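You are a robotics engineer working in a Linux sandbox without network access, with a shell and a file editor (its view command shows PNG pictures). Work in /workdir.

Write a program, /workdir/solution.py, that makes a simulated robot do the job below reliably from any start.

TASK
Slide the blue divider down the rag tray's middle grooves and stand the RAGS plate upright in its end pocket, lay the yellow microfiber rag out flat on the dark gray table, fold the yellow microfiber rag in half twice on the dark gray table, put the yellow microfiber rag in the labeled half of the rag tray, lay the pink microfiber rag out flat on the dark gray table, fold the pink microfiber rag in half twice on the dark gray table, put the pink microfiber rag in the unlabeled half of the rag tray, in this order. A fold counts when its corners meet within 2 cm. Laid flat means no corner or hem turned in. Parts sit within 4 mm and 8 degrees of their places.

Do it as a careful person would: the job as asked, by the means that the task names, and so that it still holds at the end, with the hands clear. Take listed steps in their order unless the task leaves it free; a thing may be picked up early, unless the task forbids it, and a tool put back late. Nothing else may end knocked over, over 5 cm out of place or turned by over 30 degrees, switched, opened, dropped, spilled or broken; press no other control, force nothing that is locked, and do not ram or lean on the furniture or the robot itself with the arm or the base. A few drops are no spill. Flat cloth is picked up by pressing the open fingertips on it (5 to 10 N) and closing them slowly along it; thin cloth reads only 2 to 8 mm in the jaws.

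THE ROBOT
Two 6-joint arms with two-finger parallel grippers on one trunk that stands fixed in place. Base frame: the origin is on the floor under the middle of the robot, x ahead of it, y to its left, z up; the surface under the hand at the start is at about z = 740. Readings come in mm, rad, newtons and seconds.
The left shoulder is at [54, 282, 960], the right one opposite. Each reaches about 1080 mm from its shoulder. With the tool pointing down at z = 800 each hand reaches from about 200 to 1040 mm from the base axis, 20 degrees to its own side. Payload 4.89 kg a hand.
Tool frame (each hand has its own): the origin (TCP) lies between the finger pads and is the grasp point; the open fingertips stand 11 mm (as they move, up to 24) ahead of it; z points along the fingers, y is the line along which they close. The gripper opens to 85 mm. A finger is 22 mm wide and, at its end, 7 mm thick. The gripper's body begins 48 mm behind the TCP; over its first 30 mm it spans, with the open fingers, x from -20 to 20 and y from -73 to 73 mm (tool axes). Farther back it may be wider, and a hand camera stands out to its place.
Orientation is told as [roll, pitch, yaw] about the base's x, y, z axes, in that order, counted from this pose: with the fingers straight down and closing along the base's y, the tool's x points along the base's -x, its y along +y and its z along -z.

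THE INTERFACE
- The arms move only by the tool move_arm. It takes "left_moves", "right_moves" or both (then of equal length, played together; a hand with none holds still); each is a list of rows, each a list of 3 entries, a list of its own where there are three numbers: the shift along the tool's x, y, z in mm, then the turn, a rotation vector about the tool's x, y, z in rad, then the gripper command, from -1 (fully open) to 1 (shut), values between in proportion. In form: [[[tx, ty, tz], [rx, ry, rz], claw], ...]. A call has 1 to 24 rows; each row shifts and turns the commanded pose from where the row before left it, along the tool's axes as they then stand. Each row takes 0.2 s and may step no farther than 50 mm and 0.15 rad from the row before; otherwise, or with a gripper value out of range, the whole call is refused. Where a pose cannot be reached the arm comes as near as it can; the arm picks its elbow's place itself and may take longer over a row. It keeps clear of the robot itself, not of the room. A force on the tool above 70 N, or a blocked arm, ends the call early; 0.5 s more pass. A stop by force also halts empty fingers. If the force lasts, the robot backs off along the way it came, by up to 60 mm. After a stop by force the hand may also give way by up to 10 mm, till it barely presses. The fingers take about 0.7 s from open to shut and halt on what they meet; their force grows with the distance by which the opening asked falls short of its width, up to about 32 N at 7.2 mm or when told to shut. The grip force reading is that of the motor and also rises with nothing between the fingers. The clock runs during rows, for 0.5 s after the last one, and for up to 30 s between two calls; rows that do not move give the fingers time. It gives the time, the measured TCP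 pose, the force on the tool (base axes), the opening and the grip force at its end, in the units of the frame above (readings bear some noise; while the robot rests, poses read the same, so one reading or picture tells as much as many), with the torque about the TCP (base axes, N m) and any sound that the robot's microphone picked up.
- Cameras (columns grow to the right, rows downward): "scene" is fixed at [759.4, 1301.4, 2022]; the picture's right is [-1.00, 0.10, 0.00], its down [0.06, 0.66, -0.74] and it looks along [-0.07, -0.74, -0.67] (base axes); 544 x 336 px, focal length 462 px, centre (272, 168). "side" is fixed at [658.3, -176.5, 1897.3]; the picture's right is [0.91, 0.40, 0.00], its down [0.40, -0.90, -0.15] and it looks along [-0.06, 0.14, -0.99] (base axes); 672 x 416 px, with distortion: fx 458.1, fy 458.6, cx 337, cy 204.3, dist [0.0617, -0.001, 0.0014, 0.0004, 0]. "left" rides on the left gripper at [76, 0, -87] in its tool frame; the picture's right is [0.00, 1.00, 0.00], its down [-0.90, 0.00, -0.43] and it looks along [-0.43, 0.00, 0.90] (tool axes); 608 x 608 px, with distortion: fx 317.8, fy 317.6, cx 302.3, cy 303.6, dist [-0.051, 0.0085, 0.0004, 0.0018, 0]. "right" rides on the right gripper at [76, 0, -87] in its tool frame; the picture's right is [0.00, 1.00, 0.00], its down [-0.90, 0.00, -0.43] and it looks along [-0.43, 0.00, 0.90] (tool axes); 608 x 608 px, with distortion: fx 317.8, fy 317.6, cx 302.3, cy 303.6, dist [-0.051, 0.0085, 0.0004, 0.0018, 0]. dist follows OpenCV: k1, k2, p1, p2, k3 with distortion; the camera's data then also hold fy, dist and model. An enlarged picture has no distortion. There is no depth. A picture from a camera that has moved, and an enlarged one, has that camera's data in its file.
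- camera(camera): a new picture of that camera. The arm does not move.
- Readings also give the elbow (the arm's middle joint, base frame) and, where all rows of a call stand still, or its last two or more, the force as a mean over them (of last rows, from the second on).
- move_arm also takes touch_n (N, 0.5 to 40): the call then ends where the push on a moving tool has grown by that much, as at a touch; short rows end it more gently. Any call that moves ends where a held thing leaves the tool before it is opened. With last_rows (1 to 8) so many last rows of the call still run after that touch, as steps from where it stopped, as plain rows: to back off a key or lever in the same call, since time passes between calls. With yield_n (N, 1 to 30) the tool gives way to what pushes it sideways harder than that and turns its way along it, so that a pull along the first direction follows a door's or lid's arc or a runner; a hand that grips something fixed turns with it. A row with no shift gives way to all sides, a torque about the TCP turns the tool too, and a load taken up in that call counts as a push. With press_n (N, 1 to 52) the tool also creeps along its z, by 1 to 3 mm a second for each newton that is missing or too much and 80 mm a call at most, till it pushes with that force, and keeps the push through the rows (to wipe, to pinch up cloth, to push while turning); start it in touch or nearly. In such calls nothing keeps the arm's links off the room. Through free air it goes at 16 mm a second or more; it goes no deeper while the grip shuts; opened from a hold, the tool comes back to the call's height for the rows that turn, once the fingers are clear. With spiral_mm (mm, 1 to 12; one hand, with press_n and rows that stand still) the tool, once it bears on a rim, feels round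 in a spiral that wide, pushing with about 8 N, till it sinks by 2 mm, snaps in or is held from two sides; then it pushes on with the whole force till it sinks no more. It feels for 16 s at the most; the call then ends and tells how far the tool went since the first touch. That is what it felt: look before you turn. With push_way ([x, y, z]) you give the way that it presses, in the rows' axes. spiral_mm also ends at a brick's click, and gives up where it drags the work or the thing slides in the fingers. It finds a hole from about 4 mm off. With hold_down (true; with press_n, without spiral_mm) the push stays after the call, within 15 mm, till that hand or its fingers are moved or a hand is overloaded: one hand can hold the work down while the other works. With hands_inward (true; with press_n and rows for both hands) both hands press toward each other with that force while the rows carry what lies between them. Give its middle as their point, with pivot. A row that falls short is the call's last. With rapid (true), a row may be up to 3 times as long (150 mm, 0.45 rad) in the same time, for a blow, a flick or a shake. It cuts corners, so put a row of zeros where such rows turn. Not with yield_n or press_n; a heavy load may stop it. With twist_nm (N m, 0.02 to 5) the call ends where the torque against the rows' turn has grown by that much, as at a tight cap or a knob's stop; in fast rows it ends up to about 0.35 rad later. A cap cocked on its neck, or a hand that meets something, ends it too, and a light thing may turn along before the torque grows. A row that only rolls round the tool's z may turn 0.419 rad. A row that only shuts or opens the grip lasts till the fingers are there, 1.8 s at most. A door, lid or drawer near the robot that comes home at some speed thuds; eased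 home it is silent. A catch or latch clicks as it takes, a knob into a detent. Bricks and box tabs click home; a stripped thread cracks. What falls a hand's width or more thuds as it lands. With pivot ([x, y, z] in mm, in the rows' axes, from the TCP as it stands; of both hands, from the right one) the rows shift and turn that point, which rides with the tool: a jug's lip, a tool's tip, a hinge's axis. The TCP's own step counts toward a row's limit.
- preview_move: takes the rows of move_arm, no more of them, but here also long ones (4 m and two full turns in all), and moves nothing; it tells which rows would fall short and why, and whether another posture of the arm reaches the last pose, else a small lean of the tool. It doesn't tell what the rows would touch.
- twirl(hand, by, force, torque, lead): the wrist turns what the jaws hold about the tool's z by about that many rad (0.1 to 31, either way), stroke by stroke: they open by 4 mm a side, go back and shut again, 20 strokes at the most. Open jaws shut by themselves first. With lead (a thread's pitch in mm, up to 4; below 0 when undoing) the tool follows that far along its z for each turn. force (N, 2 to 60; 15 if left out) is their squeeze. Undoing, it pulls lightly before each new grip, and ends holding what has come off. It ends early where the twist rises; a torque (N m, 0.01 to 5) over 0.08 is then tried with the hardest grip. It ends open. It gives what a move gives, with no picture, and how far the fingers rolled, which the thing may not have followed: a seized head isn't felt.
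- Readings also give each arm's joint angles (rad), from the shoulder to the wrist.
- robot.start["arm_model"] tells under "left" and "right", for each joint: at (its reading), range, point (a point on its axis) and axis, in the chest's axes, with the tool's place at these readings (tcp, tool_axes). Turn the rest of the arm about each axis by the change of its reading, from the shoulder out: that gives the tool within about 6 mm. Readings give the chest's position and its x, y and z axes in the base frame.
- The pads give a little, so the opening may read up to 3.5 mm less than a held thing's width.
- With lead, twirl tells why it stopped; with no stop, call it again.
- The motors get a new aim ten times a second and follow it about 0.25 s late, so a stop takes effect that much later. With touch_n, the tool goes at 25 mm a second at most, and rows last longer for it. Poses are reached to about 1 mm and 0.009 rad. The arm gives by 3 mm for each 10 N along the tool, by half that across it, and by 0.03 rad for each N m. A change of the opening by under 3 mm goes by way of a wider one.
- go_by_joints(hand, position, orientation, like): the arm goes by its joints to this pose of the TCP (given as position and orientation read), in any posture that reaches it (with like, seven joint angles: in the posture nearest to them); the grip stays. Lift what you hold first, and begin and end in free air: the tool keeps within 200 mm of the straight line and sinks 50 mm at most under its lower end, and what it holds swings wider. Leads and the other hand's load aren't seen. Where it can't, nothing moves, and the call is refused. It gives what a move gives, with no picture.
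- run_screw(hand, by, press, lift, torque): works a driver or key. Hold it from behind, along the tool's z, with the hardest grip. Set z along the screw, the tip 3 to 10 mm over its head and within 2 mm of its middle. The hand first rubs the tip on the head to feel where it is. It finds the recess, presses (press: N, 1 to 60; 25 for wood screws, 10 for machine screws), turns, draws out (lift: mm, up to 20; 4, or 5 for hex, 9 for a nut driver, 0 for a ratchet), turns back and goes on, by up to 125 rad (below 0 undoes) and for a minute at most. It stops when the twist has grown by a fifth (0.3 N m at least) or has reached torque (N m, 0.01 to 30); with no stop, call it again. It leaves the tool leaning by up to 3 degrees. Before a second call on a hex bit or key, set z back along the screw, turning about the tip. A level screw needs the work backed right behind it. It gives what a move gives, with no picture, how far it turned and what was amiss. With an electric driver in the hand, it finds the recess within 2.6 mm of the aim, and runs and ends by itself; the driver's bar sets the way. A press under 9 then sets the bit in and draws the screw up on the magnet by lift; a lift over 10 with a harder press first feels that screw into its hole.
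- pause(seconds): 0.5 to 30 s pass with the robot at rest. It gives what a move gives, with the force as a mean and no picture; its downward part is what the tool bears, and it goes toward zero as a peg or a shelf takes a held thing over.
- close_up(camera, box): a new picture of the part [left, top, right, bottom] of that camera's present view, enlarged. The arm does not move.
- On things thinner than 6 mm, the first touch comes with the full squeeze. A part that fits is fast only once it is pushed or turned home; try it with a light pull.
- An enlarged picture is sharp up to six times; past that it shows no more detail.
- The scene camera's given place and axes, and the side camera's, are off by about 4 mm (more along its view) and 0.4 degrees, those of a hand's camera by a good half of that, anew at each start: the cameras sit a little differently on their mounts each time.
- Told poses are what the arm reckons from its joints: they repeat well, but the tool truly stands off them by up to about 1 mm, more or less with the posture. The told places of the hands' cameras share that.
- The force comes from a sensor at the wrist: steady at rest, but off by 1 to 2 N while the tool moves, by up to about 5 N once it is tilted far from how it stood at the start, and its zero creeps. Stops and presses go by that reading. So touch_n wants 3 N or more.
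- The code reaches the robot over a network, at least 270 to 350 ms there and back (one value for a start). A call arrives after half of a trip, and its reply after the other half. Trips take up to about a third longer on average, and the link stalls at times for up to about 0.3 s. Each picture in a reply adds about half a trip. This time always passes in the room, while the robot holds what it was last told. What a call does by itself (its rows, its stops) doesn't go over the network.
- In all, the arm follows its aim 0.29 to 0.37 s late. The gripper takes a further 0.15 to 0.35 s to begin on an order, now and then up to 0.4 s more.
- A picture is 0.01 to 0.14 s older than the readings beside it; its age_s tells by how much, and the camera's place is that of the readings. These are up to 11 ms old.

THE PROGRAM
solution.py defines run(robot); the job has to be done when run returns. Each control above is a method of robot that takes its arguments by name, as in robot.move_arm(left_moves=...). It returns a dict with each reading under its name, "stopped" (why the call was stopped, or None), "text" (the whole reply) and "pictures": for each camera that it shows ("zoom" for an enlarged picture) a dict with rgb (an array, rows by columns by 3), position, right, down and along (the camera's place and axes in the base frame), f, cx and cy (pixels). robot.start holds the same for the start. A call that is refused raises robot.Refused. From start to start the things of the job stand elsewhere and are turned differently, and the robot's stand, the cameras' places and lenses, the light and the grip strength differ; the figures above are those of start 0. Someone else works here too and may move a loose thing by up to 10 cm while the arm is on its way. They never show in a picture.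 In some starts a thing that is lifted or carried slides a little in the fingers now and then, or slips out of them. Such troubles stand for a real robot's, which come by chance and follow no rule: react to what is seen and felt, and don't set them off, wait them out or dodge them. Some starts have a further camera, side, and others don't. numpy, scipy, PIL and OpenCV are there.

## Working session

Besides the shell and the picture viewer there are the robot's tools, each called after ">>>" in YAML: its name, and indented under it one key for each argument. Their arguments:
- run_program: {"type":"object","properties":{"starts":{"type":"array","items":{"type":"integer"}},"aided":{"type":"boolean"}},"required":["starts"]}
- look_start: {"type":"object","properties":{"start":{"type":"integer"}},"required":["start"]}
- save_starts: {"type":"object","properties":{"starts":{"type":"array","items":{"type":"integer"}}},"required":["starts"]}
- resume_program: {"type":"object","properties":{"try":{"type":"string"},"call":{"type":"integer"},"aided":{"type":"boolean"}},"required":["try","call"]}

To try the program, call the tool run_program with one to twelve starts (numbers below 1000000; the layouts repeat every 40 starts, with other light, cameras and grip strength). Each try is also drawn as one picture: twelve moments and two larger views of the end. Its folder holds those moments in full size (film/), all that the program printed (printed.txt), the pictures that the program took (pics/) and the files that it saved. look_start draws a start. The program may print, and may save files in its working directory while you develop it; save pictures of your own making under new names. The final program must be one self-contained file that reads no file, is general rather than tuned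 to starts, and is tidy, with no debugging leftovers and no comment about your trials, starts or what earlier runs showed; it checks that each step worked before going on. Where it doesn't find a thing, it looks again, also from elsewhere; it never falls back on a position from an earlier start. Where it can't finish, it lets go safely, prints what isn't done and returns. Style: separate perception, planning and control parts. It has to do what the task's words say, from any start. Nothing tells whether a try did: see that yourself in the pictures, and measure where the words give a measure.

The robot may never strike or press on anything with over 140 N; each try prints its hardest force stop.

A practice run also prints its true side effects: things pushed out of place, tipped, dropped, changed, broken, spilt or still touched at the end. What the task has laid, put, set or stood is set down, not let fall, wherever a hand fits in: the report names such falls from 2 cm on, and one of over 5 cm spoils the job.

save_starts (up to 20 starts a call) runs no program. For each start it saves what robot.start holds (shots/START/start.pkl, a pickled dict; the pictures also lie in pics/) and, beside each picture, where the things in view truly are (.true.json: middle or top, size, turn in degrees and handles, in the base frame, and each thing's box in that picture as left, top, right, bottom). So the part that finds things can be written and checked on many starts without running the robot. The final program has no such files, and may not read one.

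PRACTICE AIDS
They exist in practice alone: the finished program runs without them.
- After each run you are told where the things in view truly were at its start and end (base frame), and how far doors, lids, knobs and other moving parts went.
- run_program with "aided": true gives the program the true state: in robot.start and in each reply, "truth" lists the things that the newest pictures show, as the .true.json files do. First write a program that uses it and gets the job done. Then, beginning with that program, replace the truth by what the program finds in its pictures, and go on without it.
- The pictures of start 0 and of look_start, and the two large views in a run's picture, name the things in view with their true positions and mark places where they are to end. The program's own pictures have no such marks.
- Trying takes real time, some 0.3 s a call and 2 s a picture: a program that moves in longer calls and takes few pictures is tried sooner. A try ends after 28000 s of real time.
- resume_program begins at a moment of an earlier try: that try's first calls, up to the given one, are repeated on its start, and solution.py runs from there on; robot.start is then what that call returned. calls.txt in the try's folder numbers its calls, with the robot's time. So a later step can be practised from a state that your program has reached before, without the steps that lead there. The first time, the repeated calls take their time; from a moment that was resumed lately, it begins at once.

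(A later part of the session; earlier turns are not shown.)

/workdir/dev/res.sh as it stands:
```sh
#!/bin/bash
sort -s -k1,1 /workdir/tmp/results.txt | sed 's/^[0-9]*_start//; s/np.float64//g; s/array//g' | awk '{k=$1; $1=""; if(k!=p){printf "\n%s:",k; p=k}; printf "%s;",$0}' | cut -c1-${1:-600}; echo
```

```bash
cd /workdir; cat src/b2_rags.py src/d1_cloth_plan.py src/d2_fold_plan.py
```

```text
# ---------------------------------------------------------------- perception: rags

RAG_SIDE = 294.0


class Corner(NamedTuple):
    """A point of a rag's outline; trust tells how much it looks like one of the rag's own corners."""
    index: int
    point: np.ndarray
    trust: float


class Side(NamedTuple):
    """The outline from one corner to another, with the cloth on its left."""
    first: Corner
    second: Corner
    points: np.ndarray
    hem: float

    @property
    def chord(self):
        return self.second.point - self.first.point

    @property
    def outward(self):
        return -across(unit(self.chord))

    @property
    def inward(self):
        """At each end, the way into the cloth along the rag's diagonal."""
        return (turned(unit(self.points[30] - self.points[6]), np.pi / 4),
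                turned(unit(self.points[-30] - self.points[-6]), -np.pi / 4))

    @property
    def bulge(self):
        return abs((self.points - self.first.point) @ across(unit(self.chord))).max()

    @property
    def belly(self):
        """How far the side bulges outward."""
        return ((self.points - self.first.point) @ self.outward).max()

    @property
    def trust(self):
        return self.first.trust + self.second.trust + 1.5 * self.hem - abs(len(self.points) - RAG_SIDE + 15) / 110


def evenly_spaced(outline):
    """A closed outline, smoothed, turning left, with a point for each mm."""
    outline = ndimage.gaussian_filter1d(outline, 2, axis=0, mode="wrap")
    if cv2.contourArea(outline.astype(np.float32), True) < 0:
        outline = outline[::-1]
    run = np.cumsum(norm(outline - np.roll(outline, 1, 0)))
    return np.stack([np.interp(np.arange(run[-1]), run, outline[:, i], period=run[-1]) for i in (0, 1)], -1)


def fit_line(points):
    """The line (a, b, c) with a x + b y + c = 0 through most of the points."""
    dx, dy, x, y = cv2.fitLine(np.asarray(points, np.float32), cv2.DIST_L1, 0, 0.01, 0.01).ravel()
    return np.array([-dy, dx, dy * x - dx * y], float)


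def side_lengths(corners):
    return norm(np.roll(corners, -1, 0) - corners)


def rag_outline(picture, colour, middle, half, grain):
    top = TopView(picture, middle, half, grain=grain)
    pixels = largest_outline(colour_mask(top.rgb, colour))
    if pixels is None or cv2.contourArea(pixels) * grain ** 2 < 4000:
        return None
    return evenly_spaced(top.world(pixels))


class RagView:
    """A rag as a hand's camera sees it from above."""

    def __init__(self, picture, colour, middle, half=300):
        self.picture, self.colour = picture, colour
        self.outline = rag_outline(picture, colour, middle, half, 0.5)
        if self.outline is None:
            raise Trouble(f"the {colour} rag is not in view")
        self.area = cv2.contourArea(self.outline.astype(np.float32))
        moments = cv2.moments(self.outline.astype(np.float32))
        self.centroid = np.array([moments["m10"], moments["m01"]]) / moments["m00"]
        self.hem = self._hem()

    def _hem(self):
        """For each point of the outline, how clearly the hem, which is of a richer colour, runs along it (0 to 1)."""
        inward = across(unit(np.roll(self.outline, -3, 0) - np.roll(self.outline, 3, 0)))

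        def paleness(depths):
            colours = self.picture.colours(at_height(self.outline + inward * depths[:, None, None], TABLE_Z + 2))
            colours = ndimage.gaussian_filter1d(colours.mean(0) + 1.0, 3, axis=0, mode="wrap")
            return np.log(colours.min(1) / colours.max(1))

        return np.clip((paleness(np.arange(6.5, 13, 0.5)) - paleness(np.arange(2, 4, 0.5)) - 0.01) / 0.05, 0, 1)

    def stretch(self, first, last):
        return np.arange(first, last) % len(self.outline)

    def corners(self):
        before, after = self.outline - np.roll(self.outline, 13, 0), np.roll(self.outline, -13, 0) - self.outline
        bend = wrap(heading(after) - heading(before))
        found = []
        for i in np.flatnonzero((bend == ndimage.maximum_filter1d(bend, 25, mode="wrap")) & (bend > 0.6)):
            arms = self.stretch(i - 27, i - 4)[::-1], self.stretch(i + 5, i + 28)
            ways = [unit(self.outline[arm[-4]] - self.outline[arm[0]]) for arm in arms]
            angle = np.arccos(ways[0] @ ways[1])
            sharp = np.clip((bend[i] / (np.pi - angle) - 0.7) / 0.2, 0, 1)
            square = np.exp(-((angle - np.pi / 2) / 0.45) ** 2)
            hems = [self.hem[arm].mean() for arm in arms]
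            trust = square * (0.5 + 0.5 * sharp) * (0.2 + 0.3 * max(hems) + 0.5 * min(hems))
            found.append(Corner(i, self.outline[i], trust))
        return found

    def sides(self):
        """Stretches of the outline from corner to corner, those most like a side of the rag first."""
        found = []
        for a, b in itertools.permutations(self.corners(), 2):
            between = self.stretch(a.index, a.index + (b.index - a.index) % len(self.outline))
            if 140 < len(between) < 380 and norm(a.point - b.point) > 110:
                found.append(Side(a, b, self.outline[between], self.hem[between].mean()))
        return sorted(found, key=lambda side: -side.trust)

    def frame(self, way=-AHEAD):
        """Where the outline's four sides meet: near right, far right, far left, near left, as seen from this way."""
        corners = cv2.boxPoints(cv2.minAreaRect(self.outline.astype(np.float32))).astype(float)
        for _ in range(2):
            lines = []
            for a, b in zip(np.roll(corners, 1, 0), corners):
                along = unit(b - a)
                share = (self.outline - a) @ along / norm(b - a)
                near = (abs(share - 0.5) < 0.35) & (abs((self.outline - a) @ across(along)) < 40)
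                lines.append(fit_line(self.outline[near] if near.sum() > 20 else [a, b]))
            meets = np.cross(lines, np.roll(lines, -1, 0))
            if abs(meets[:, 2]).min() > 0.5:
                corners = meets[:, :2] / meets[:, 2:]
        corners = corners[np.argsort(heading(corners - corners.mean(0)))]
        return np.roll(corners, -np.argmax(corners @ turned(way, np.pi / 4)), 0)

    def missing(self, corners):
        """How far the outline stays from each of these corners."""
        return norm(self.outline - corners[:, None]).min(1)

    def is_square(self):
        """Whether the rag shows its whole square with its hem, but perhaps for the corners."""
        return (side_lengths(self.frame()).min() > 0.95 * RAG_SIDE and self.area > 0.92 * RAG_SIDE ** 2
                and self.hem.mean() > 0.8)

    def is_flat(self):
        frame = self.frame()  #dev
        dev.note('flat?', side_lengths(frame), self.missing(frame), round(self.area / RAG_SIDE ** 2, 3), round(self.hem.mean(), 2))  #dev
        return self.is_square() and self.area > 0.97 * RAG_SIDE ** 2 and self.missing(self.frame()).max() < 8

    def is_folded(self, layers, slack=10.0):
        """Whether the outline is that of so many layers on each other, with no more than this missing at a corner."""
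        frame = self.frame()
        excess = np.sort(side_lengths(frame)) - RAG_SIDE / np.array([2, 2, layers / 2, layers / 2])
        dev.note('folded?', side_lengths(frame), self.missing(frame), round(self.area * layers / RAG_SIDE ** 2, 3))  #dev
        return abs(excess).max() < 18 and self.missing(frame).max() < slack and self.area * layers > 0.92 * RAG_SIDE ** 2


def closest_approach(first, second):
    """The point at which two outlines come closest, and the gap there."""
    gaps = norm(first[:, None] - second)
    i, j = np.unravel_index(gaps.argmin(), gaps.shape)
    return (first[i] + second[j]) / 2, gaps[i, j]


def corner_rise(picture, colour, corner, along, outward):
    """How far a side's end seems to jut out, in a slanting view from within the rag: about as far as it stands up."""
    outline = rag_outline(picture, colour, corner + along * 40, 75, 0.5)
    if outline is None:
        return 0.0
    run, out = (outline - corner) @ along, (outline - corner) @ outward
    straight, end = (out > -25) & (abs(run - 65) < 28), (out > -25) & (run < 37)
    if min(straight.sum(), end.sum()) < 20:
        return 0.0
    return (out - np.polyval(np.polyfit(run[straight], out[straight], 1), run))[end].max()


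# ---------------------------------------------------------------- planning: gripping cloth

OVERHANG = 22.0
GRIP_INSET = 27.0
EDGE_OFFSET = np.array([36.0, 24.0])
CORNER_OFFSET = np.array([19.0, 19.0])


class Clamp(NamedTuple):
    """Cloth that juts out over the table's edge is taken from below and above, which leaves no crease.

    The fingers meet at `tips`, by `bite` within the hem. The wrist leans toward the robot by `slant` as they do,
    and toward it by `last_slant` (below zero: away) where they let go; all along it leans left by `splay`."""
    tips: np.ndarray
    bite: float
    yaw: float
    splay: float
    slant: float
    last_slant: float

    @property
    def cost(self):
        """Splayed fingers wrinkle the cloth most."""
        return 2 * abs(self.splay) + (0.7 - self.slant) + 0.5 * (self.last_slant + 0.2)

    def pose(self, xy, height, slant, opening=0.0, rows=1):
        """The pose with the end of the near finger's pad over xy, at this height."""
        pose = Pose(np.zeros(3), *tipped(self.yaw, LEFT * self.splay, -AHEAD * slant), opening, rows)
        closing = np.array([np.cos(slant), 0, np.sin(slant)])
        return pose._replace(point=at_height(xy, TABLE_Z + height) + closing * opening / 2 - pose.tips)

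    def path(self, layers):
        """The lower finger comes in deep, then rises with the drooping cloth on its pad."""
        under, top = -self.bite * np.cos(self.slant), 4 + 9 * abs(np.sin(self.splay))
        deep = max(under - 20, top + 3 + 4 * layers - 84 * np.sin(self.slant))
        rows = ((self.bite + 16, 30, 84, 1), (self.bite + 16, deep, 84, 1), (5, deep, 84, 1),
                (5, max(-1.3 * (self.bite - 3), deep + 2), 82, 2),
                (4 + self.bite * (1 - np.sin(self.slant)), max(under, deep + 8), 76, 3), (5, top - 2, 52, 3),
                (0, top, 36 + 2 * layers, 1), (0, top, 2 + 2 * layers, 5), (0, top, 0, 2))
        return [self.pose(self.tips - AHEAD * out, height, self.slant, opening, count)
                for out, height, opening, count in rows]

    def turn_over(self, xy, sideways):
        """Lets go at xy of an end that has been drawn away from the robot: the near finger wipes it flat."""
        low, slant = 7 + 10 * abs(np.sin(self.splay)), self.last_slant
        level = max(slant, 0.0)
        rows = ((0, 7, slant, 0, 1), (0, 6, slant, 12, 2), (2, 3, level, 26, 2), (self.bite + 8, 0, level, 26, 4),
                (self.bite + 8, 60, level, 26, 1))
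        return [self.pose(xy + (AHEAD + LEFT * sideways) * out, low + up, *how) for out, up, *how in rows]

    def slip_out(self, xy, layers):
        """Lets go at xy, over so many layers, of an end that points to the robot: the lower finger slips from under it."""
        low = 6 + 2 * layers + 9 * abs(np.sin(self.splay))
        held = self.pose(xy, low + 3, self.slant)
        rows = ((self.bite + 6, 0, 30, 6), (self.bite + 12, 2, 34, 1), (self.bite + 12, 60, 34, 1))
        return [held, held.but(opening=10)] + [self.pose(xy - AHEAD * back, low + up, self.slant, *how) for back, up, *how in rows]

    def lift(self, length):
        """Peels the cloth off the table till this length of it hangs from the fingers."""
        return [self.pose(self.tips + AHEAD * 0.6 * length * (1 - np.cos(t)), 4 + length * np.sin(t),
                          self.slant * (1 - t / (np.pi / 2))) for t in np.linspace(0, np.pi / 2, 5)[1:]]


def clamp_choices(hand, tips, bite, blocks, then):
    """For each splay, the most level clamp that the arm can follow through.

    then(hand, clamp) gives the paths that come after it."""
    for splay in (0.0, 0.1 * SIDE[hand], -0.15, -0.3, -0.45, 0.8 * SIDE[hand]):
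        for yaw in SIDE[hand] * np.array([-np.pi / 2, np.pi / 2]):
            clamps = (Clamp(tips, bite, yaw, splay, slant, 0.0) for slant in np.arange(0.7, 0.39, -0.05))
            first = next((c for c in clamps if followable(hand, c.path(1), blocks)), None)
            clamps = (first._replace(last_slant=slant) for slant in np.arange(-0.2, 0.45, 0.1) if first)
            clamp = next((c for c in clamps if followable(hand, c.path(1)[-1:] + sum(then(hand, c), []), blocks)), None)
            if clamp:
                yield clamp
                break


def plan_clamps(grips, blocks, then):
    """A clamp for each hand's grip (tips, bite), such that the arms keep clear of each other; or None."""
    choices = [clamp_choices(hand, *grip, blocks, then) for hand, grip in grips.items()]
    for chosen in sorted(itertools.product(*choices), key=lambda pair: sum(clamp.cost for clamp in pair)):
        clamps = dict(zip(grips, chosen))
        paths = [[{h: pose} for pose in c.path(1) + sum(then(h, c), [])] for h, c in clamps.items()]
        if len(grips) == 1 or all(clearance({**a, **b}) > 8 for a, b in zip(*paths)):
            return clamps
    return None


def straightening(side, x, y, offset):
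    """For each hand, how a fingertip moves a corner of the side till it faces the robot at this x: from, to, twist."""
    span = min(RAG_SIDE, len(side.points) + 40 * (side.first.trust + side.second.trust) - 6)
    moves = {}
    for hand, corner, inward in zip(HANDS, (side.first, side.second), side.inward):
        within = offset * [1, -SIDE[hand]]
        twist = wrap(heading(np.sign(within)) - heading(inward))
        moves[hand] = corner.point + turned(within, -twist), np.array([x, y + SIDE[hand] * span / 2]) + within, twist
    return moves


def plan_draw(moves, blocks):
    """Paths for a fingertip of each hand that make these moves; or None."""
    options = []
    for hand in HANDS:
        start, goal, twist = moves[hand]
        paths = [[held_at(hand, start + (goal - start) * [share ** 2, share], 6, yaw - twist * (1 - share),
                          LEFT * SIDE[hand] * splay * (1 - share)) for share in (0, 0.35, 0.7, 1)]
                 for splay in (0.0, 0.2, 0.4) for yaw in (0.0, -SIDE[hand] * np.pi / 2, SIDE[hand] * np.pi / 2)]
        options.append([path for path in paths if followable(hand, path, blocks)])
    for pair in sorted(itertools.product(*options), key=lambda pair: sum(norm(path[0].lean) for path in pair)):
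        rows = [[path[0].raised(70) for path in pair], *zip(*pair)]
        if all(clearance(dict(zip(HANDS, poses))) > 12 for poses in rows):
            return dict(zip(HANDS, pair))
    return None


def plan_parting(held, drawn, contact, table, blocks):
    """Paths on which one fingertip keeps a rag down and the other draws a second, that touches it, away; or None."""
    def spot(outline, depth):
        wanted = contact + unit(outline.mean(0) - contact) * depth
        inner = (outline + 22 * across(unit(np.roll(outline, -5, 0) - np.roll(outline, 5, 0))))[::5]
        return min((xy for xy in [wanted, *inner] if cv2.pointPolygonTest(np.float32(outline), xy.tolist(), True) > 12),
                   key=lambda xy: norm(xy - wanted), default=outline.mean(0))

    for depth, hands in itertools.product(range(60, 200, 20), (HANDS, HANDS[::-1])):
        stay, start = spot(held, depth), spot(drawn, depth)
        goal = np.clip(start + unit(start - stay) * (70 + depth / 2), *(table.middle + np.outer([-1, 1], table.half - 90)))
        paths = plan_draw(dict(zip(hands, [(stay, stay, 0.0), (start, goal, 0.0)])), blocks)
        if paths:
            return paths
    return None


def plan_brush(corner, inward, depth, blocks):
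    """A hand and its path just over the cloth and out over a corner, which turns a flap back; or None."""
    for hand in HANDS if inward[1] < 0 else HANDS[::-1]:
        for yaw in both_ways(inward):
            path = [standing_at(hand, corner + inward * at, yaw, 0).raised(height - 6)
                    for at, height in ((depth, 60), (depth, 4.5), (-14, 4), (-14, 60))]
            if followable(hand, path, blocks):
                return hand, path
    return None


# ---------------------------------------------------------------- planning: spreading, folding and stowing

DRAW = ((60.0, 320.0), (-30.0, 305.0), (-30.0, 225.0), (110.0, 115.0), (195.0, 35.0))
SPREAD_END = 294.0
FOLD_OVERHANG = 20.0
FOLD_END = 284.0
STAGE = 35.0


def place_at_edge(table, blocks, size, then):
    """The y at the table's front edge with room of this size for a rag, where both hands clamp it most easily."""
    costs = {}
    for y in np.arange(10, table.left - 165, 20):
        room = rectangle(np.array([table.front + size[0] / 2, y]), 0, size[0], size[1] + 36)
        if y / 500 < min(costs.values(), default=np.inf) and all(gap_between(room, b.outline) > 0 for b in blocks):
            grips = {h: (np.array([table.front + 3, y + SIDE[h] * (size[1] / 2 - GRIP_INSET)]), OVERHANG + 3) for h in HANDS}
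            clamps = plan_clamps(grips, blocks, then)
            if clamps:
                costs[y] = y / 500 + sum(clamp.cost for clamp in clamps.values())
    if not costs:
        raise Trouble("there is no room on the table to lay out a rag")
    return min(costs, key=costs.get)


def work_places(table, blocks):
    """The middle of the place where rags are turned and spread, and the y at which one and two layers are folded."""
    spread_y = place_at_edge(table, blocks, (325, RAG_SIDE + 8),
                             lambda hand, clamp: spread_paths(hand, clamp, table.front, clamp.tips[1]))
    fold_y = {layers: place_at_edge(table, blocks, (305, RAG_SIDE / layers),
                                    lambda hand, clamp: fold_paths(clamp, table.front, layers))
              for layers in (1, 2)}
    return np.array([table.front + 175, spread_y]), fold_y


def best_side(view, way, liking=0.5):
    """The most trusted side of the rag, with some liking for those that face this way."""
    sides = view.sides()
    if not sides:
        raise Trouble("the rag shows no side")
    return max(sides, key=lambda side: side.trust + liking * side.outward @ way)


def hang_and_draw(clamp, front, y):
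    """A rag is lifted till it hangs by its corners; then it is lowered before the table and drawn over its edge."""
    slants = [max(clamp.last_slant, 0) * share for share in (0.5, 0, 0, 0.5, 1)]
    path = [clamp.pose(np.array([front + x, y]), height, slant) for (x, height), slant in zip(DRAW, slants)]
    return clamp.lift(120)[:2] + path[:1], path[1:]


def spread_paths(hand, clamp, front, y):
    """The ways to hang the rag up, to draw it onto the table and to let go."""
    hang, draw = hang_and_draw(clamp, front, y)
    release = clamp.turn_over(np.array([front + SPREAD_END, y]), 0.4 * SIDE[hand])
    return [hang, draw + release[:1], release[1:]]


def fold_insets(loose):
    """How far from the rag's sides each hand clamps it: clear of open corners, which a finger would turn in."""
    return {h: 33.0 if loose in (None, h) else 2 * GRIP_INSET - 33.0 for h in HANDS}


def fold_grips(near, far, front, insets):
    """For each hand, where it clamps the near end and how far that is from the hem. Corners come right one first."""
    width, grips = norm(far[1] - far[0]), {}
    for hand, share in (("left", 1 - insets["left"] / width), ("right", insets["right"] / width)):
        hem, goal = (right + (left - right) * share for right, left in (near, far))
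        along = unit(goal - hem)
        bite = (front + 3 - hem[0]) / along[0]
        grips[hand] = hem + along * bite, bite
    return grips


def fold_ends(clamps, corners, loose):
    """Where the clamps let go, so that the held end comes to lie on the free end with these corners."""
    hem, insets = unit(corners["left"] - corners["right"]), fold_insets(loose)
    middle = (corners["left"] + corners["right"]) / 2 + hem * (insets["right"] - insets["left"]) / 2
    if loose:
        middle = middle + hem * SIDE[loose] * 2.5 - across(hem) * 5.5
    half = norm(clamps["left"].tips - clamps["right"].tips) / 2
    return {h: middle + hem * SIDE[h] * half - across(hem) * clamp.bite for h, clamp in clamps.items()}


def free_end(clamp, front):
    """Where the rag's other end is expected, behind the clamp, when it has been drawn onto the table for a fold."""
    return np.array([front + FOLD_END + clamp.bite - RAG_SIDE, clamp.tips[1]])


def fold_paths(clamp, front, layers, end=None):
    """The ways to hang the rag up, to draw it onto the table and double it back most of the way, to lay the held
    end on the free one, and to let go. The middle of the pads ends over `end`."""
    hang, draw = hang_and_draw(clamp, front, clamp.tips[1])
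    far, expected = np.array([front + FOLD_END, clamp.tips[1]]), free_end(clamp, front) + AHEAD * clamp.bite
    end = expected if end is None else end
    release = clamp.slip_out(end, layers)
    low = release[0].tips[2] - TABLE_Z

    def arc(share, slant):
        xy = far + (expected - far) * share + (end - expected) * np.clip((share - 0.7) / 0.2, 0, 1)
        return clamp.pose(xy, low + 80 * np.sin(np.pi * share), slant)

    back = [arc(share, np.interp(share, [0, 0.6], [clamp.last_slant, 0])) for share in (0, 0.15, 0.3, 0.45, 0.58, 0.7)]
    lay = [arc(share, clamp.slant * part) for share, part in ((0.8, 0.45), (0.9, 0.9))]
    return [hang, draw + back, lay + release[:1], release[1:]]


def hoist_path(clamp, diagonal):
    """Lifts a folded rag by a corner till it hangs higher than the tray."""
    lift = clamp.lift(diagonal - clamp.bite)
    return lift + [lift[-1].raised(85)]


def stow_paths(clamp, middle, way, diagonal, yaw):
    """The ways to lay a hanging rag along a diagonal of its half of the tray, and to let go."""
    end, hang = middle + way * (diagonal / 2 - clamp.bite - 18), diagonal - clamp.bite

    def poses(*rows):
        return [held_at("right", end - way * back, height, yaw, way * slant, *more) for back, height, slant, *more in rows]

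    return (poses((hang - 10, hang + 85, 0), (hang - 10, hang + 15, 0), (hang - 35, hang - 2, 0),
                  (0.55 * hang, 0.72 * hang, 0.15), (0.22 * hang, 0.38 * hang, 0.2), (0, 19, 0.2)),
            poses((0, 19, 0.2, 18, 3), (0, 19, 0.2, 18), (-2, 64, 0.15, 18, 5), (-2, 115, 0, 18)))


def plan_stowing(clamp, tray, middle, diagonal):
    """Of the four diagonals, takes the one within reach that brings the loose corners nearest to the robot."""
    for way in sorted(direction(tray.angle + np.pi / 4 + np.arange(4) * np.pi / 2), key=lambda way: way[0]):
        for yaw in sorted(both_ways(way), key=lambda yaw: abs(yaw - clamp.yaw)):
            lay, leave = stow_paths(clamp, middle, way, diagonal, yaw)
            if followable("right", lay + leave):
                return lay, leave
    raise Trouble("the tray is out of reach")
```

>>> run_program:
  starts: [67,60,61,62,63,64,65,66,68,69]

```text
start 67: the program ran to its end; ended at 188 s after 93 calls; force stops 1, the hardest at 90 N; side effects: none; picture: runs/064_start67/film.png
truly, at the start (base frame, mm): rag tray middle [677.0, -559.0, 765.0], turned 22.0 degrees; tray divider middle [711.0, -228.0, 775.0], turned -126.0 degrees; label plate middle [675.0, -201.0, 775.0], turned -126.0 degrees; yellow microfiber rag middle [565.0, 156.0, 760.0], its own corners [[572.0, 238.0, 741.0], [542.0, 141.0, 743.0], [542.0, 2.0, 741.0], [624.0, 218.0, 741.0]], 31% lying open; dark gray table top [700.0, -155.0, 740.0], turned -90.0 degrees; labeled half of the rag tray top [711.0, -644.0, 743.0], turned 22.0 degrees; pink microfiber rag middle [751.0, 198.0, 763.0], its own corners [[769.0, 298.0, 741.0], [750.0, 208.0, 741.0], [840.0, 126.0, 741.0], [654.0, 149.0, 743.0]], 26% lying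 open; unlabeled half of the rag tray top [639.0, -466.0, 743.0], turned 22.0 degrees; divider holder middle [693.0, -215.0, 754.0], turned -126.0 degrees
truly, at the end (base frame, mm): rag tray middle [676.0, -558.0, 765.0], turned 22.0 degrees; tray divider middle [675.0, -554.0, 773.0], turned -158.0 degrees; label plate middle [748.0, -735.0, 781.0], turned 22.0 degrees; yellow microfiber rag middle [612.0, 13.0, 758.0], its own corners [[567.0, 131.0, 752.0], [468.0, 11.0, 743.0], [586.0, -9.0, 741.0], [666.0, 64.0, 764.0]], 40% lying open; dark gray table top [700.0, -155.0, 740.0], turned -90.0 degrees; labeled half of the rag tray top [710.0, -643.0, 743.0], turned 22.0 degrees; pink microfiber rag middle [718.0, 78.0, 751.0], its own corners [[700.0, 221.0, 743.0], [822.0, 146.0, 741.0], [846.0, 29.0, 741.0], [693.0, 40.0, 751.0]], 46% lying open; unlabeled half of the rag tray top [639.0, -465.0, 743.0], turned 22.0 degrees; divider holder middle [693.0, -214.0, 754.0], turned -126.0 degrees
Stopped: stopped in row 5 (left hand): the force on the tool passed its limit at 90 N (the readings are from after the stop); the commanded pose is now the measured one.
Not done: make room on the table; flatten, fold and stow the yellow rag; flatten, fold and stow the pink rag.

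start 60: the program ran to its end; ended at 696 s after 325 calls; force stops 0; side effects: none; picture: runs/064_start60/film.png
truly, at the start (base frame, mm): rag tray middle [653.0, -552.0, 765.0], turned -137.0 degrees; tray divider middle [697.0, -192.0, 775.0], turned -75.0 degrees; label plate middle [655.0, -203.0, 775.0], turned -75.0 degrees; yellow microfiber rag middle [559.0, 123.0, 760.0], its own corners [[527.0, 203.0, 745.0], [517.0, 108.0, 741.0], [556.0, -28.0, 751.0], [621.0, 196.0, 742.0]], 32% lying open; dark gray table top [700.0, -155.0, 740.0], turned -90.0 degrees; labeled half of the rag tray top [591.0, -485.0, 743.0], turned -137.0 degrees; pink microfiber rag middle [832.0, 135.0, 761.0], its own corners [[830.0, 247.0, 741.0], [818.0, 144.0, 741.0], [933.0, 69.0, 754.0], [731.0, 93.0, 742.0]], 27% lying open; unlabeled half of the rag tray top [722.0, -625.0, 743.0], turned -137.0 degrees; divider holder middle [676.0, -197.0, 754.0], turned -75.0 degrees
truly, at the end (base frame, mm): rag tray middle [653.0, -552.0, 765.0], turned -137.0 degrees; tray divider middle [655.0, -556.0, 773.0], turned -136.0 degrees; label plate middle [522.0, -413.0, 781.0], turned -137.0 degrees; yellow microfiber rag middle [585.0, -486.0, 748.0], its own corners [[488.0, -483.0, 750.0], [486.0, -482.0, 745.0], [488.0, -484.0, 747.0], [488.0, -485.0, 748.0]], 27% lying open; dark gray table top [700.0, -155.0, 740.0], turned -90.0 degrees; labeled half of the rag tray top [590.0, -486.0, 743.0], turned -137.0 degrees; pink microfiber rag middle [717.0, -622.0, 748.0], its own corners [[621.0, -625.0, 754.0], [618.0, -622.0, 749.0], [619.0, -621.0, 750.0], [623.0, -622.0, 752.0]], 27% lying open; unlabeled half of the rag tray top [721.0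, -626.0, 743.0], turned -137.0 degrees; divider holder middle [676.0, -198.0, 754.0], turned -75.0 degrees
The job is done.

start 61: the program ran to its end; ended at 723 s after 335 calls; force stops 0; side effects: none; picture: runs/064_start61/film.png
truly, at the start (base frame, mm): rag tray middle [703.0, -385.0, 765.0], turned 59.0 degrees; tray divider middle [727.0, -57.0, 775.0], turned -57.0 degrees; label plate middle [690.0, -81.0, 775.0], turned -57.0 degrees; yellow microfiber rag middle [593.0, 363.0, 758.0], its own corners [[610.0, 446.0, 741.0], [550.0, 360.0, 743.0], [542.0, 228.0, 743.0], [668.0, 414.0, 742.0]], 30% lying open; dark gray table top [700.0, -5.0, 740.0], turned -90.0 degrees; labeled half of the rag tray top [781.0, -432.0, 743.0], turned 59.0 degrees; pink microfiber rag middle [809.0, 245.0, 763.0], its own corners [[782.0, 354.0, 741.0], [798.0, 246.0, 741.0], [915.0, 211.0, 741.0], [746.0, 186.0, 743.0]], 24% lying open; unlabeled half of the rag tray top [617.0, -333.0, 743.0], turned 59.0 degrees; divider holder middle [709.0, -69.0, 754.0], turned -57.0 degrees
truly, at the end (base frame, mm): rag tray middle [703.0, -385.0, 765.0], turned 59.0 degrees; tray divider middle [699.0, -383.0, 773.0], turned -121.0 degrees; label plate middle [868.0, -483.0, 781.0], turned 59.0 degrees; yellow microfiber rag middle [784.0, -429.0, 748.0], its own corners [[689.0, -455.0, 748.0], [690.0, -454.0, 746.0], [690.0, -457.0, 745.0], [690.0, -450.0, 754.0]], 27% lying open; dark gray table top [700.0, -5.0, 740.0], turned -90.0 degrees; labeled half of the rag tray top [781.0, -432.0, 743.0], turned 59.0 degrees; pink microfiber rag middle [612.0, -335.0, 748.0], its own corners [[517.0, -360.0, 748.0], [518.0, -356.0, 746.0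], [519.0, -356.0, 753.0], [518.0, -355.0, 751.0]], 27% lying open; unlabeled half of the rag tray top [617.0, -333.0, 743.0], turned 59.0 degrees
The job is done.

start 62: the program ran to its end; ended at 815 s after 373 calls; force stops 0; side effects: none; picture: runs/064_start62/film.png
truly, at the start (base frame, mm): rag tray middle [739.0, -469.0, 765.0], turned -89.0 degrees; tray divider middle [789.0, -75.0, 775.0], turned -77.0 degrees; label plate middle [746.0, -84.0, 775.0], turned -77.0 degrees; yellow microfiber rag middle [498.0, 195.0, 757.0], its own corners [[490.0, 282.0, 741.0], [462.0, 183.0, 742.0], [497.0, 47.0, 756.0], [549.0, 271.0, 742.0]], 31% lying open; dark gray table top [700.0, -105.0, 740.0], turned -90.0 degrees; labeled half of the rag tray top [647.0, -471.0, 743.0], turned -89.0 degrees; pink microfiber rag middle [744.0, 269.0, 762.0], its own corners [[696.0, 381.0, 741.0], [742.0, 273.0, 741.0], [868.0, 231.0, 743.0], [660.0, 190.0, 743.0]], 27% lying open; unlabeled half of the rag tray top [839.0, -466.0, 743.0], turned -89.0 degrees; divider holder middle [767.0, -80.0, 754.0], turned -77.0 degrees
truly, at the end (base frame, mm): rag tray middle [739.0, -469.0, 765.0], turned -89.0 degrees; tray divider middle [743.0, -470.0, 773.0], turned -89.0 degrees; label plate middle [548.0, -474.0, 781.0], turned -89.0 degrees; yellow microfiber rag middle [643.0, -474.0, 748.0], its own corners [[580.0, -401.0, 749.0], [576.0, -401.0, 747.0], [577.0, -401.0, 745.0], [581.0, -407.0, 755.0]], 26% lying open; dark gray table top [700.0, -105.0, 740.0], turned -90.0 degrees; labeled half of the rag tray top [647.0, -471.0, 743.0], turned -89.0 degrees; pink microfiber rag middle [831.0, -465.0, 748.0], its own corners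 [[767.0, -399.0, 751.0], [758.0, -397.0, 747.0], [760.0, -394.0, 748.0], [764.0, -399.0, 749.0]], 27% lying open; unlabeled half of the rag tray top [839.0, -467.0, 743.0], turned -89.0 degrees
The job is done.

start 63: the program ran to its end; ended at 1476 s after 651 calls; force stops 0; side effects: none; picture: runs/064_start63/film.png
truly, at the start (base frame, mm): rag tray middle [813.0, -501.0, 765.0], turned -75.0 degrees; tray divider middle [944.0, -202.0, 775.0], turned -89.0 degrees; label plate middle [900.0, -202.0, 775.0], turned -89.0 degrees; yellow microfiber rag middle [662.0, 189.0, 762.0], its own corners [[690.0, 263.0, 741.0], [630.0, 178.0, 747.0], [587.0, 60.0, 741.0], [739.0, 220.0, 741.0]], 29% lying open; dark gray table top [850.0, -155.0, 740.0], turned -90.0 degrees; labeled half of the rag tray top [724.0, -524.0, 743.0], turned -75.0 degrees; pink microfiber rag middle [942.0, 167.0, 762.0], its own corners [[914.0, 283.0, 741.0], [938.0, 187.0, 741.0], [1063.0, 154.0, 764.0], [886.0, 125.0, 741.0]], 29% lying open; unlabeled half of the rag tray top [910.0, -475.0, 743.0], turned -75.0 degrees
truly, at the end (base frame, mm): rag tray middle [814.0, -503.0, 765.0], turned -75.0 degrees; tray divider middle [818.0, -501.0, 773.0], turned 105.0 degrees; label plate middle [630.0, -553.0, 781.0], turned -75.0 degrees; yellow microfiber rag middle [724.0, -524.0, 747.0], its own corners [[640.0, -480.0, 750.0], [640.0, -474.0, 748.0], [640.0, -474.0, 747.0], [638.0, -473.0, 745.0]], 27% lying open; dark gray table top [850.0, -155.0, 740.0], turned -90.0 degrees; labeled half of the rag tray top [726.0, -527.0, 743.0], turned -75.0 degrees; pink microfiber rag middle [906.0, -475.0, 748.0], its own corners [[821.0, -424.0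, 745.0], [826.0, -424.0, 751.0], [821.0, -425.0, 748.0], [821.0, -427.0, 746.0]], 26% lying open; unlabeled half of the rag tray top [911.0, -477.0, 743.0], turned -75.0 degrees
The job is done.

start 64: the program ran to its end; ended at 839 s after 389 calls; force stops 0; side effects: none; picture: runs/064_start64/film.png
truly, at the start (base frame, mm): rag tray middle [674.0, -419.0, 765.0], turned 162.0 degrees; tray divider middle [826.0, -40.0, 775.0], turned -92.0 degrees; label plate middle [782.0, -39.0, 775.0], turned -92.0 degrees; yellow microfiber rag middle [604.0, 282.0, 758.0], its own corners [[647.0, 344.0, 741.0], [553.0, 325.0, 743.0], [532.0, 157.0, 741.0], [678.0, 318.0, 742.0]], 30% lying open; dark gray table top [750.0, -55.0, 740.0], turned -90.0 degrees; labeled half of the rag tray top [703.0, -332.0, 743.0], turned 162.0 degrees; pink microfiber rag middle [816.0, 254.0, 759.0], its own corners [[856.0, 355.0, 741.0], [844.0, 251.0, 741.0], [893.0, 162.0, 741.0], [741.0, 250.0, 741.0]], 24% lying open; unlabeled half of the rag tray top [642.0, -514.0, 743.0], turned 162.0 degrees; divider holder middle [804.0, -40.0, 754.0], turned -92.0 degrees
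truly, at the end (base frame, mm): rag tray middle [674.0, -417.0, 765.0], turned 162.0 degrees; tray divider middle [673.0, -421.0, 773.0], turned -18.0 degrees; label plate middle [734.0, -236.0, 781.0], turned 162.0 degrees; yellow microfiber rag middle [699.0, -336.0, 748.0], its own corners [[615.0, -380.0, 751.0], [609.0, -382.0, 745.0], [610.0, -381.0, 747.0], [613.0, -380.0, 750.0]], 27% lying open; dark gray table top [750.0, -55.0, 740.0], turned -90.0 degrees; labeled half of the rag tray top [702.0, -330.0, 743.0], turned 162.0 degrees; pink microfiber rag middle [645.0, -515.0, 748.0], its own corners [[555.0, -560.0, 751.0], [568.0, -560.0, 754.0], [556.0, -556.0, 745.0], [553.0, -561.0, 749.0]], 27% lying open; unlabeled half of the rag tray top [643.0, -513.0, 743.0], turned 162.0 degrees
The job is done.

start 65: the program ran to its end; ended at 779 s after 379 calls; force stops 0; side effects: none; picture: runs/064_start65/film.png
truly, at the start (base frame, mm): rag tray middle [819.0, -446.0, 765.0], turned -84.0 degrees; tray divider middle [830.0, -173.0, 775.0], turned -96.0 degrees; label plate middle [786.0, -168.0, 775.0], turned -96.0 degrees; yellow microfiber rag middle [678.0, 219.0, 757.0], its own corners [[660.0, 305.0, 741.0], [642.0, 202.0, 741.0], [698.0, 78.0, 770.0], [711.0, 300.0, 741.0]], 31% lying open; dark gray table top [800.0, -105.0, 740.0], turned -90.0 degrees; labeled half of the rag tray top [728.0, -455.0, 743.0], turned -84.0 degrees; pink microfiber rag middle [872.0, 210.0, 768.0], its own corners [[882.0, 311.0, 741.0], [867.0, 225.0, 741.0], [978.0, 168.0, 741.0], [819.0, 152.0, 741.0]], 22% lying open; unlabeled half of the rag tray top [919.0, -436.0, 743.0], turned -84.0 degrees; divider holder middle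 [808.0, -170.0, 754.0], turned -96.0 degrees
truly, at the end (base frame, mm): rag tray middle [819.0, -445.0, 765.0], turned -84.0 degrees; tray divider middle [823.0, -445.0, 773.0], turned -84.0 degrees; label plate middle [629.0, -466.0, 781.0], turned -84.0 degrees; yellow microfiber rag middle [725.0, -450.0, 748.0], its own corners [[649.0, -387.0, 745.0], [651.0, -385.0, 746.0], [649.0, -391.0, 748.0], [647.0, -397.0, 754.0]], 26% lying open; dark gray table top [800.0, -105.0, 740.0], turned -90.0 degrees; labeled half of the rag tray top [728.0, -455.0, 743.0], turned -84.0 degrees; pink microfiber rag middle [916.0, -430.0, 748.0], its own corners [[836.0, -378.0, 750.0], [838.0, -369.0, 745.0], [839.0, -368.0, 747.0], [836.0, -375.0, 748.0]], 26% lying open; unlabeled half of the rag tray top [919.0, -435.0, 743.0], turned -84.0 degrees
The job is done.

start 66: the program ran to its end; ended at 757 s after 362 calls; force stops 0; side effects: none; picture: runs/064_start66/film.png
truly, at the start (base frame, mm): rag tray middle [725.0, -382.0, 765.0], turned -100.0 degrees; tray divider middle [789.0, -82.0, 775.0], turned -58.0 degrees; label plate middle [752.0, -106.0, 775.0], turned -58.0 degrees; yellow microfiber rag middle [541.0, 334.0, 758.0], its own corners [[581.0, 387.0, 741.0], [511.0, 324.0, 753.0], [470.0, 222.0, 741.0], [640.0, 365.0, 742.0]], 30% lying open; dark gray table top [700.0, -5.0, 740.0], turned -90.0 degrees; labeled half of the rag tray top [635.0, -365.0, 743.0], turned -100.0 degrees; pink microfiber rag middle [799.0, 356.0, 763.0], its own corners [[796.0, 462.0, 741.0], [789.0, 367.0, 741.0], [893.0, 290.0, 779.0], [753.0, 343.0, 741.0]], 23% lying open; unlabeled half of the rag tray top [824.0, -400.0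, 743.0], turned -100.0 degrees; divider holder middle [770.0, -94.0, 754.0], turned -58.0 degrees
truly, at the end (base frame, mm): rag tray middle [724.0, -382.0, 765.0], turned -100.0 degrees; tray divider middle [728.0, -383.0, 773.0], turned -100.0 degrees; label plate middle [536.0, -348.0, 781.0], turned -100.0 degrees; yellow microfiber rag middle [631.0, -370.0, 748.0], its own corners [[549.0, -424.0, 748.0], [548.0, -415.0, 755.0], [549.0, -425.0, 745.0], [554.0, -424.0, 747.0]], 26% lying open; dark gray table top [700.0, -5.0, 740.0], turned -90.0 degrees; labeled half of the rag tray top [634.0, -366.0, 743.0], turned -100.0 degrees; pink microfiber rag middle [818.0, -399.0, 748.0], its own corners [[741.0, -458.0, 745.0], [737.0, -444.0, 749.0], [734.0, -450.0, 746.0], [743.0, -455.0, 747.0]], 27% lying open; unlabeled half of the rag tray top [823.0, -400.0, 743.0], turned -100.0 degrees
The job is done.

start 68: the program ran to its end; ended at 757 s after 347 calls; force stops 0; side effects: none; picture: runs/064_start68/film.png
truly, at the start (base frame, mm): rag tray middle [654.0, -257.0, 765.0], turned -167.0 degrees; tray divider middle [906.0, -186.0, 775.0], turned -72.0 degrees; label plate middle [864.0, -199.0, 775.0], turned -72.0 degrees; yellow microfiber rag middle [596.0, 241.0, 762.0], its own corners [[616.0, 320.0, 741.0], [558.0, 233.0, 743.0], [564.0, 87.0, 741.0], [648.0, 295.0, 741.0]], 31% lying open; dark gray table top [750.0, -105.0, 740.0], turned -90.0 degrees; labeled half of the rag tray top [633.0, -168.0, 743.0], turned -167.0 degrees; pink microfiber rag middle [813.0, 257.0, 764.0], its own corners [[781.0, 358.0, 741.0], [810.0, 252.0, 741.0], [924.0, 233.0, 741.0], [745.0, 198.0, 741.0]], 24% lying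 open; unlabeled half of the rag tray top [677.0, -355.0, 743.0], turned -167.0 degrees
truly, at the end (base frame, mm): rag tray middle [654.0, -257.0, 765.0], turned -167.0 degrees; tray divider middle [655.0, -262.0, 773.0], turned 14.0 degrees; label plate middle [610.0, -72.0, 781.0], turned -167.0 degrees; yellow microfiber rag middle [631.0, -166.0, 748.0], its own corners [[551.0, -112.0, 745.0], [552.0, -113.0, 755.0], [547.0, -113.0, 750.0], [550.0, -114.0, 746.0]], 26% lying open; dark gray table top [750.0, -105.0, 740.0], turned -90.0 degrees; labeled half of the rag tray top [632.0, -168.0, 743.0], turned -167.0 degrees; pink microfiber rag middle [674.0, -354.0, 748.0], its own corners [[587.0, -304.0, 751.0], [590.0, -306.0, 748.0], [597.0, -298.0, 754.0], [597.0, -300.0, 752.0]], 26% lying open; unlabeled half of the rag tray top [677.0, -355.0, 743.0], turned -167.0 degrees
The job is done.

start 69: the program ran to its end; ended at 777 s after 361 calls; force stops 0; side effects: none; picture: runs/064_start69/film.png
truly, at the start (base frame, mm): rag tray middle [788.0, -578.0, 765.0], turned 77.0 degrees; tray divider middle [842.0, -288.0, 775.0], turned -94.0 degrees; label plate middle [798.0, -286.0, 775.0], turned -94.0 degrees; yellow microfiber rag middle [666.0, 170.0, 760.0], its own corners [[667.0, 254.0, 741.0], [624.0, 160.0, 743.0], [652.0, 21.0, 741.0], [717.0, 232.0, 742.0]], 30% lying open; dark gray table top [800.0, -155.0, 740.0], turned -90.0 degrees; labeled half of the rag tray top [877.0, -599.0, 743.0], turned 77.0 degrees; pink microfiber rag middle [895.0, 114.0, 760.0], its own corners [[959.0, 207.0, 741.0], [902.0, 145.0, 741.0], [984.0, 17.0, 755.0], [765.0, 122.0, 748.0]], 32% lying open; unlabeled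 half of the rag tray top [690.0, -555.0, 743.0], turned 77.0 degrees; divider holder middle [820.0, -287.0, 754.0], turned -94.0 degrees
truly, at the end (base frame, mm): rag tray middle [784.0, -577.0, 765.0], turned 77.0 degrees; tray divider middle [781.0, -575.0, 773.0], turned -103.0 degrees; label plate middle [972.0, -620.0, 781.0], turned 77.0 degrees; yellow microfiber rag middle [873.0, -600.0, 748.0], its own corners [[785.0, -645.0, 747.0], [789.0, -645.0, 747.0], [788.0, -647.0, 745.0], [788.0, -642.0, 754.0]], 27% lying open; dark gray table top [800.0, -155.0, 740.0], turned -90.0 degrees; labeled half of the rag tray top [873.0, -598.0, 743.0], turned 77.0 degrees; pink microfiber rag middle [685.0, -553.0, 748.0], its own corners [[604.0, -610.0, 745.0], [603.0, -599.0, 749.0], [602.0, -602.0, 747.0], [605.0, -607.0, 747.0]], 27% lying open; unlabeled half of the rag tray top [686.0, -554.0, 743.0], turned 77.0 degrees; divider holder middle [820.0, -287.0, 754.0], turned -94.0 degrees
The job is done.
```

```bash
cd /workdir; bash dev/res.sh 1700 | sed 's/free [^;]*;//g'; grep -n -B3 -A12 'gap' runs/064_start67/log.txt | tail -70; ls runs/064_start67 | grep jpg
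```

```text
60: divider short 5.5; divider seen (([-0.8, 0.2]), (0.2)); righted [-0.4 -0.4 0.1]; plate short 3.4; plate seen (([-1.4, 1.1]), (0.0)); gap 104; Y flat 228; rise -1.1 -0.3;  rise -2.1 0.9;  TRAY 80 [ 2. -0.]; P flat 512; rise 3.9 0.2;  rise 9.8 -1.1;  TRAY 81 [ 2. -2.]; end 696.3;
61: divider short 1.2; divider seen (([0.2, 1.1]), (0.0)); righted [ 0. -0.7 0.6]; plate short 3.7; plate seen (([-0.1, -0. ]), (0.3)); gap 110; Y flat 232; rise 5.7 13.3; Y flat 285;  rise 4.0 7.8;  TRAY 82 [5. 7.]; P flat 540; rise 0.2 1.5;  rise 1.2 1.9;  TRAY 78 [-2. -0.]; end 722.9;
62: divider short 0.6; divider seen (([-1. , 0.1]), (-0.0)); righted [0.6 0.3 0. ]; plate short 3.2; plate seen (([ 0.2, -0. ]), (-0.4)); gap 158; Y flat 234; rise 4.0 16.0; Y flat 287;  rise 2.5 4.8;  TRAY 86 [5. 5.]; P flat 590; rise 2.0 -0.1;  rise 0.3 -0.6;  TRAY 85 [ 4. -1.]; end 814.5;
63: RETRY install stopped in row 1 (right hand): the held thing left the tool; the commanded pose is now the measured one; divider seen None; pinch 9.6 [ 3. -1. 10.] 57.6 9.3; RETRY install stopped in row 7 (right hand): the held thing left the tool; the commanded pose is now the measured one; divider seen None; pinch 8.9 [ 3. -1. 10.] 57.6 10.8; RETRY install stopped in row 13 (right hand): the held thing left the tool; the commanded pose is now the measured one; divider seen None; pinch 1.5 [-0. 0. 10.] 57.9 11.2; RETRY install stopped in row 16 (right hand): the held thing left the tool; the commanded pose is now the measured one; divider seen None; pinch 2.1 [-0. -0. 10.] 57.9 12.6; RETRY install stopped in row 13 (right hand): the held thing left the tool; the commanded pose is now the measured one; divider seen None; pinch 0.3 [-0. 0. 10.] 58.5 13.3; anew -1.7 None; divider short 45.4; felt [-0.3 -0.4 3.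 ]; divider short 43.2; felt [0.3 0.3 0.5]; divider short 41.7; felt [-0.2 -0.2 1.2]; RETRY install the divider catches on an edge; anew 1.3 None; divider short -0.8; divider seen (([0.2, 0.5]), (-0.2)); righted [-0.1 0.6 0. ]; plate short 3.7; plate seen (([ 0.9, -0.5]), (-0.2)); gap 178; Y flat 937; rise 2.1 0.6;  rise 5.4 1.0;  TRAY 76 [-1. -0.]; P flat 1254; rise -2.9 0.9;  rise -2.5 0.3;  TRAY 79 [0. 0.]; end 1475.6;
64: divider short 1.2; divider seen (([0.1, 0.8]), (0.1)); righted [-1. 0.4 -0.7]; plate short 2.8; plate seen (([-0. , 1.5]), (0.7)); gap 170; Y flat 226; rise -0.7 -0.3;  rise -1.7 2.8;  TRAY 79 [-3. -2.]; P flat 615; rise 1.6 6.1;  rise 0.2 8.8;  TRAY 81 [-0. -4.]; end 838.9;
65: divider short 0.9; divider seen (([0.3, 0.2]), (0.2)); righted [-0.3 0.5 -0.3]; plate short 3.4; plate seen (([0.1, 0.2]), (-0.2)); gap 121; Y flat 270; rise 22.2 8.6; Y flat 321;  rise 16.6 2.6;  TRAY 80 [ 0. -4.]; P flat 595; rise -1.9 -1.3;  rise -1.3 -1.6;  TRAY 84 [-2. -4.]; end 779.2;
66: divider short 0.9; divider seen (([-0.2, 0.8]), (0.2)); righted [ 0.5 -0.6 -0.3]; plate short 3.6; plate seen (([-0.9, 0.3]), (0.0)); gap 148; Y flat 279; rise -1.6 4.6;  rise -0.5 10.1;  TRAY 82 [2. 2.]; P flat 545; rise 8.4 0.3;  rise 3.3 6.0;  TRAY 79 [ 1. -2.]; end 757.0;
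67: divider short 0.5; divider seen (([-0.3, -0.1]), (-0.2)); righted [-0.1 0.1 -0.3]; plate short 3.5; plate seen (([ 0.2, -0.3]), (0.1)); gap 6; gap 6; gap 6; RETRY <lambda> the rags are caught in each other and don't come apart with a light pull; gap 6; RETRY <lambda> stopped in row 5 (left hand): the force on the tool passed its limit at 90 N (the readings are from after the stop); the commanded pose is now the measured one; TROUBLE stopped in row 5 (left hand): the force on the tool passed its limit at 90 N (the readings are from after the stop); the commanded pose is now the measured one; end 187.8;
68: divider short 0.2; divider seen (([-0.1, 0.4]), (0.3)); righted [0.2 0.7 0.4]; plate short 4.4; plate seen (([ 0.3, -0.5]), (0.4)); gap 160; Y flat 271; rise 2.4 9.1; Y flat 323;  rise -0.1 11.4;  TRAY 79 [ 1. -2.]; P flat 567; rise 0.8 -0.0;  rise 0.6 5.2;  TRAY 79 [-1. 2.]; end 756.8;
69: divider short 1.2; divider seen (([-0.5, 1. ]), (0.0)); righted [ 0. 0.2 -0.6]; plate short 3.4; plate seen (([-0.7, 0.1]), (-0.0)); back tray [-4.3 0.9]; gap 94; Y flat 275; rise 3.5 15.2; Y flat 327;  rise 1.0 2.5;  TRAY 85 [ 4. -1.]; P flat 580; rise -0.4 0.7;  rise 0.1 0.4;  TRAY 78 [0. 2.]; end 776.7;

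01_holder.jpg
02_see_divider.jpg
03_gripped.jpg
04_hover.jpg
05_seated.jpg
06_see_plate.jpg
07_gripped.jpg
08_hover.jpg
09_righted.jpg
10_seated.jpg
11_park_P.jpg
12_park_P.jpg
13_both.jpg
14_both.jpg
15_both.jpg
16_both.jpg
```

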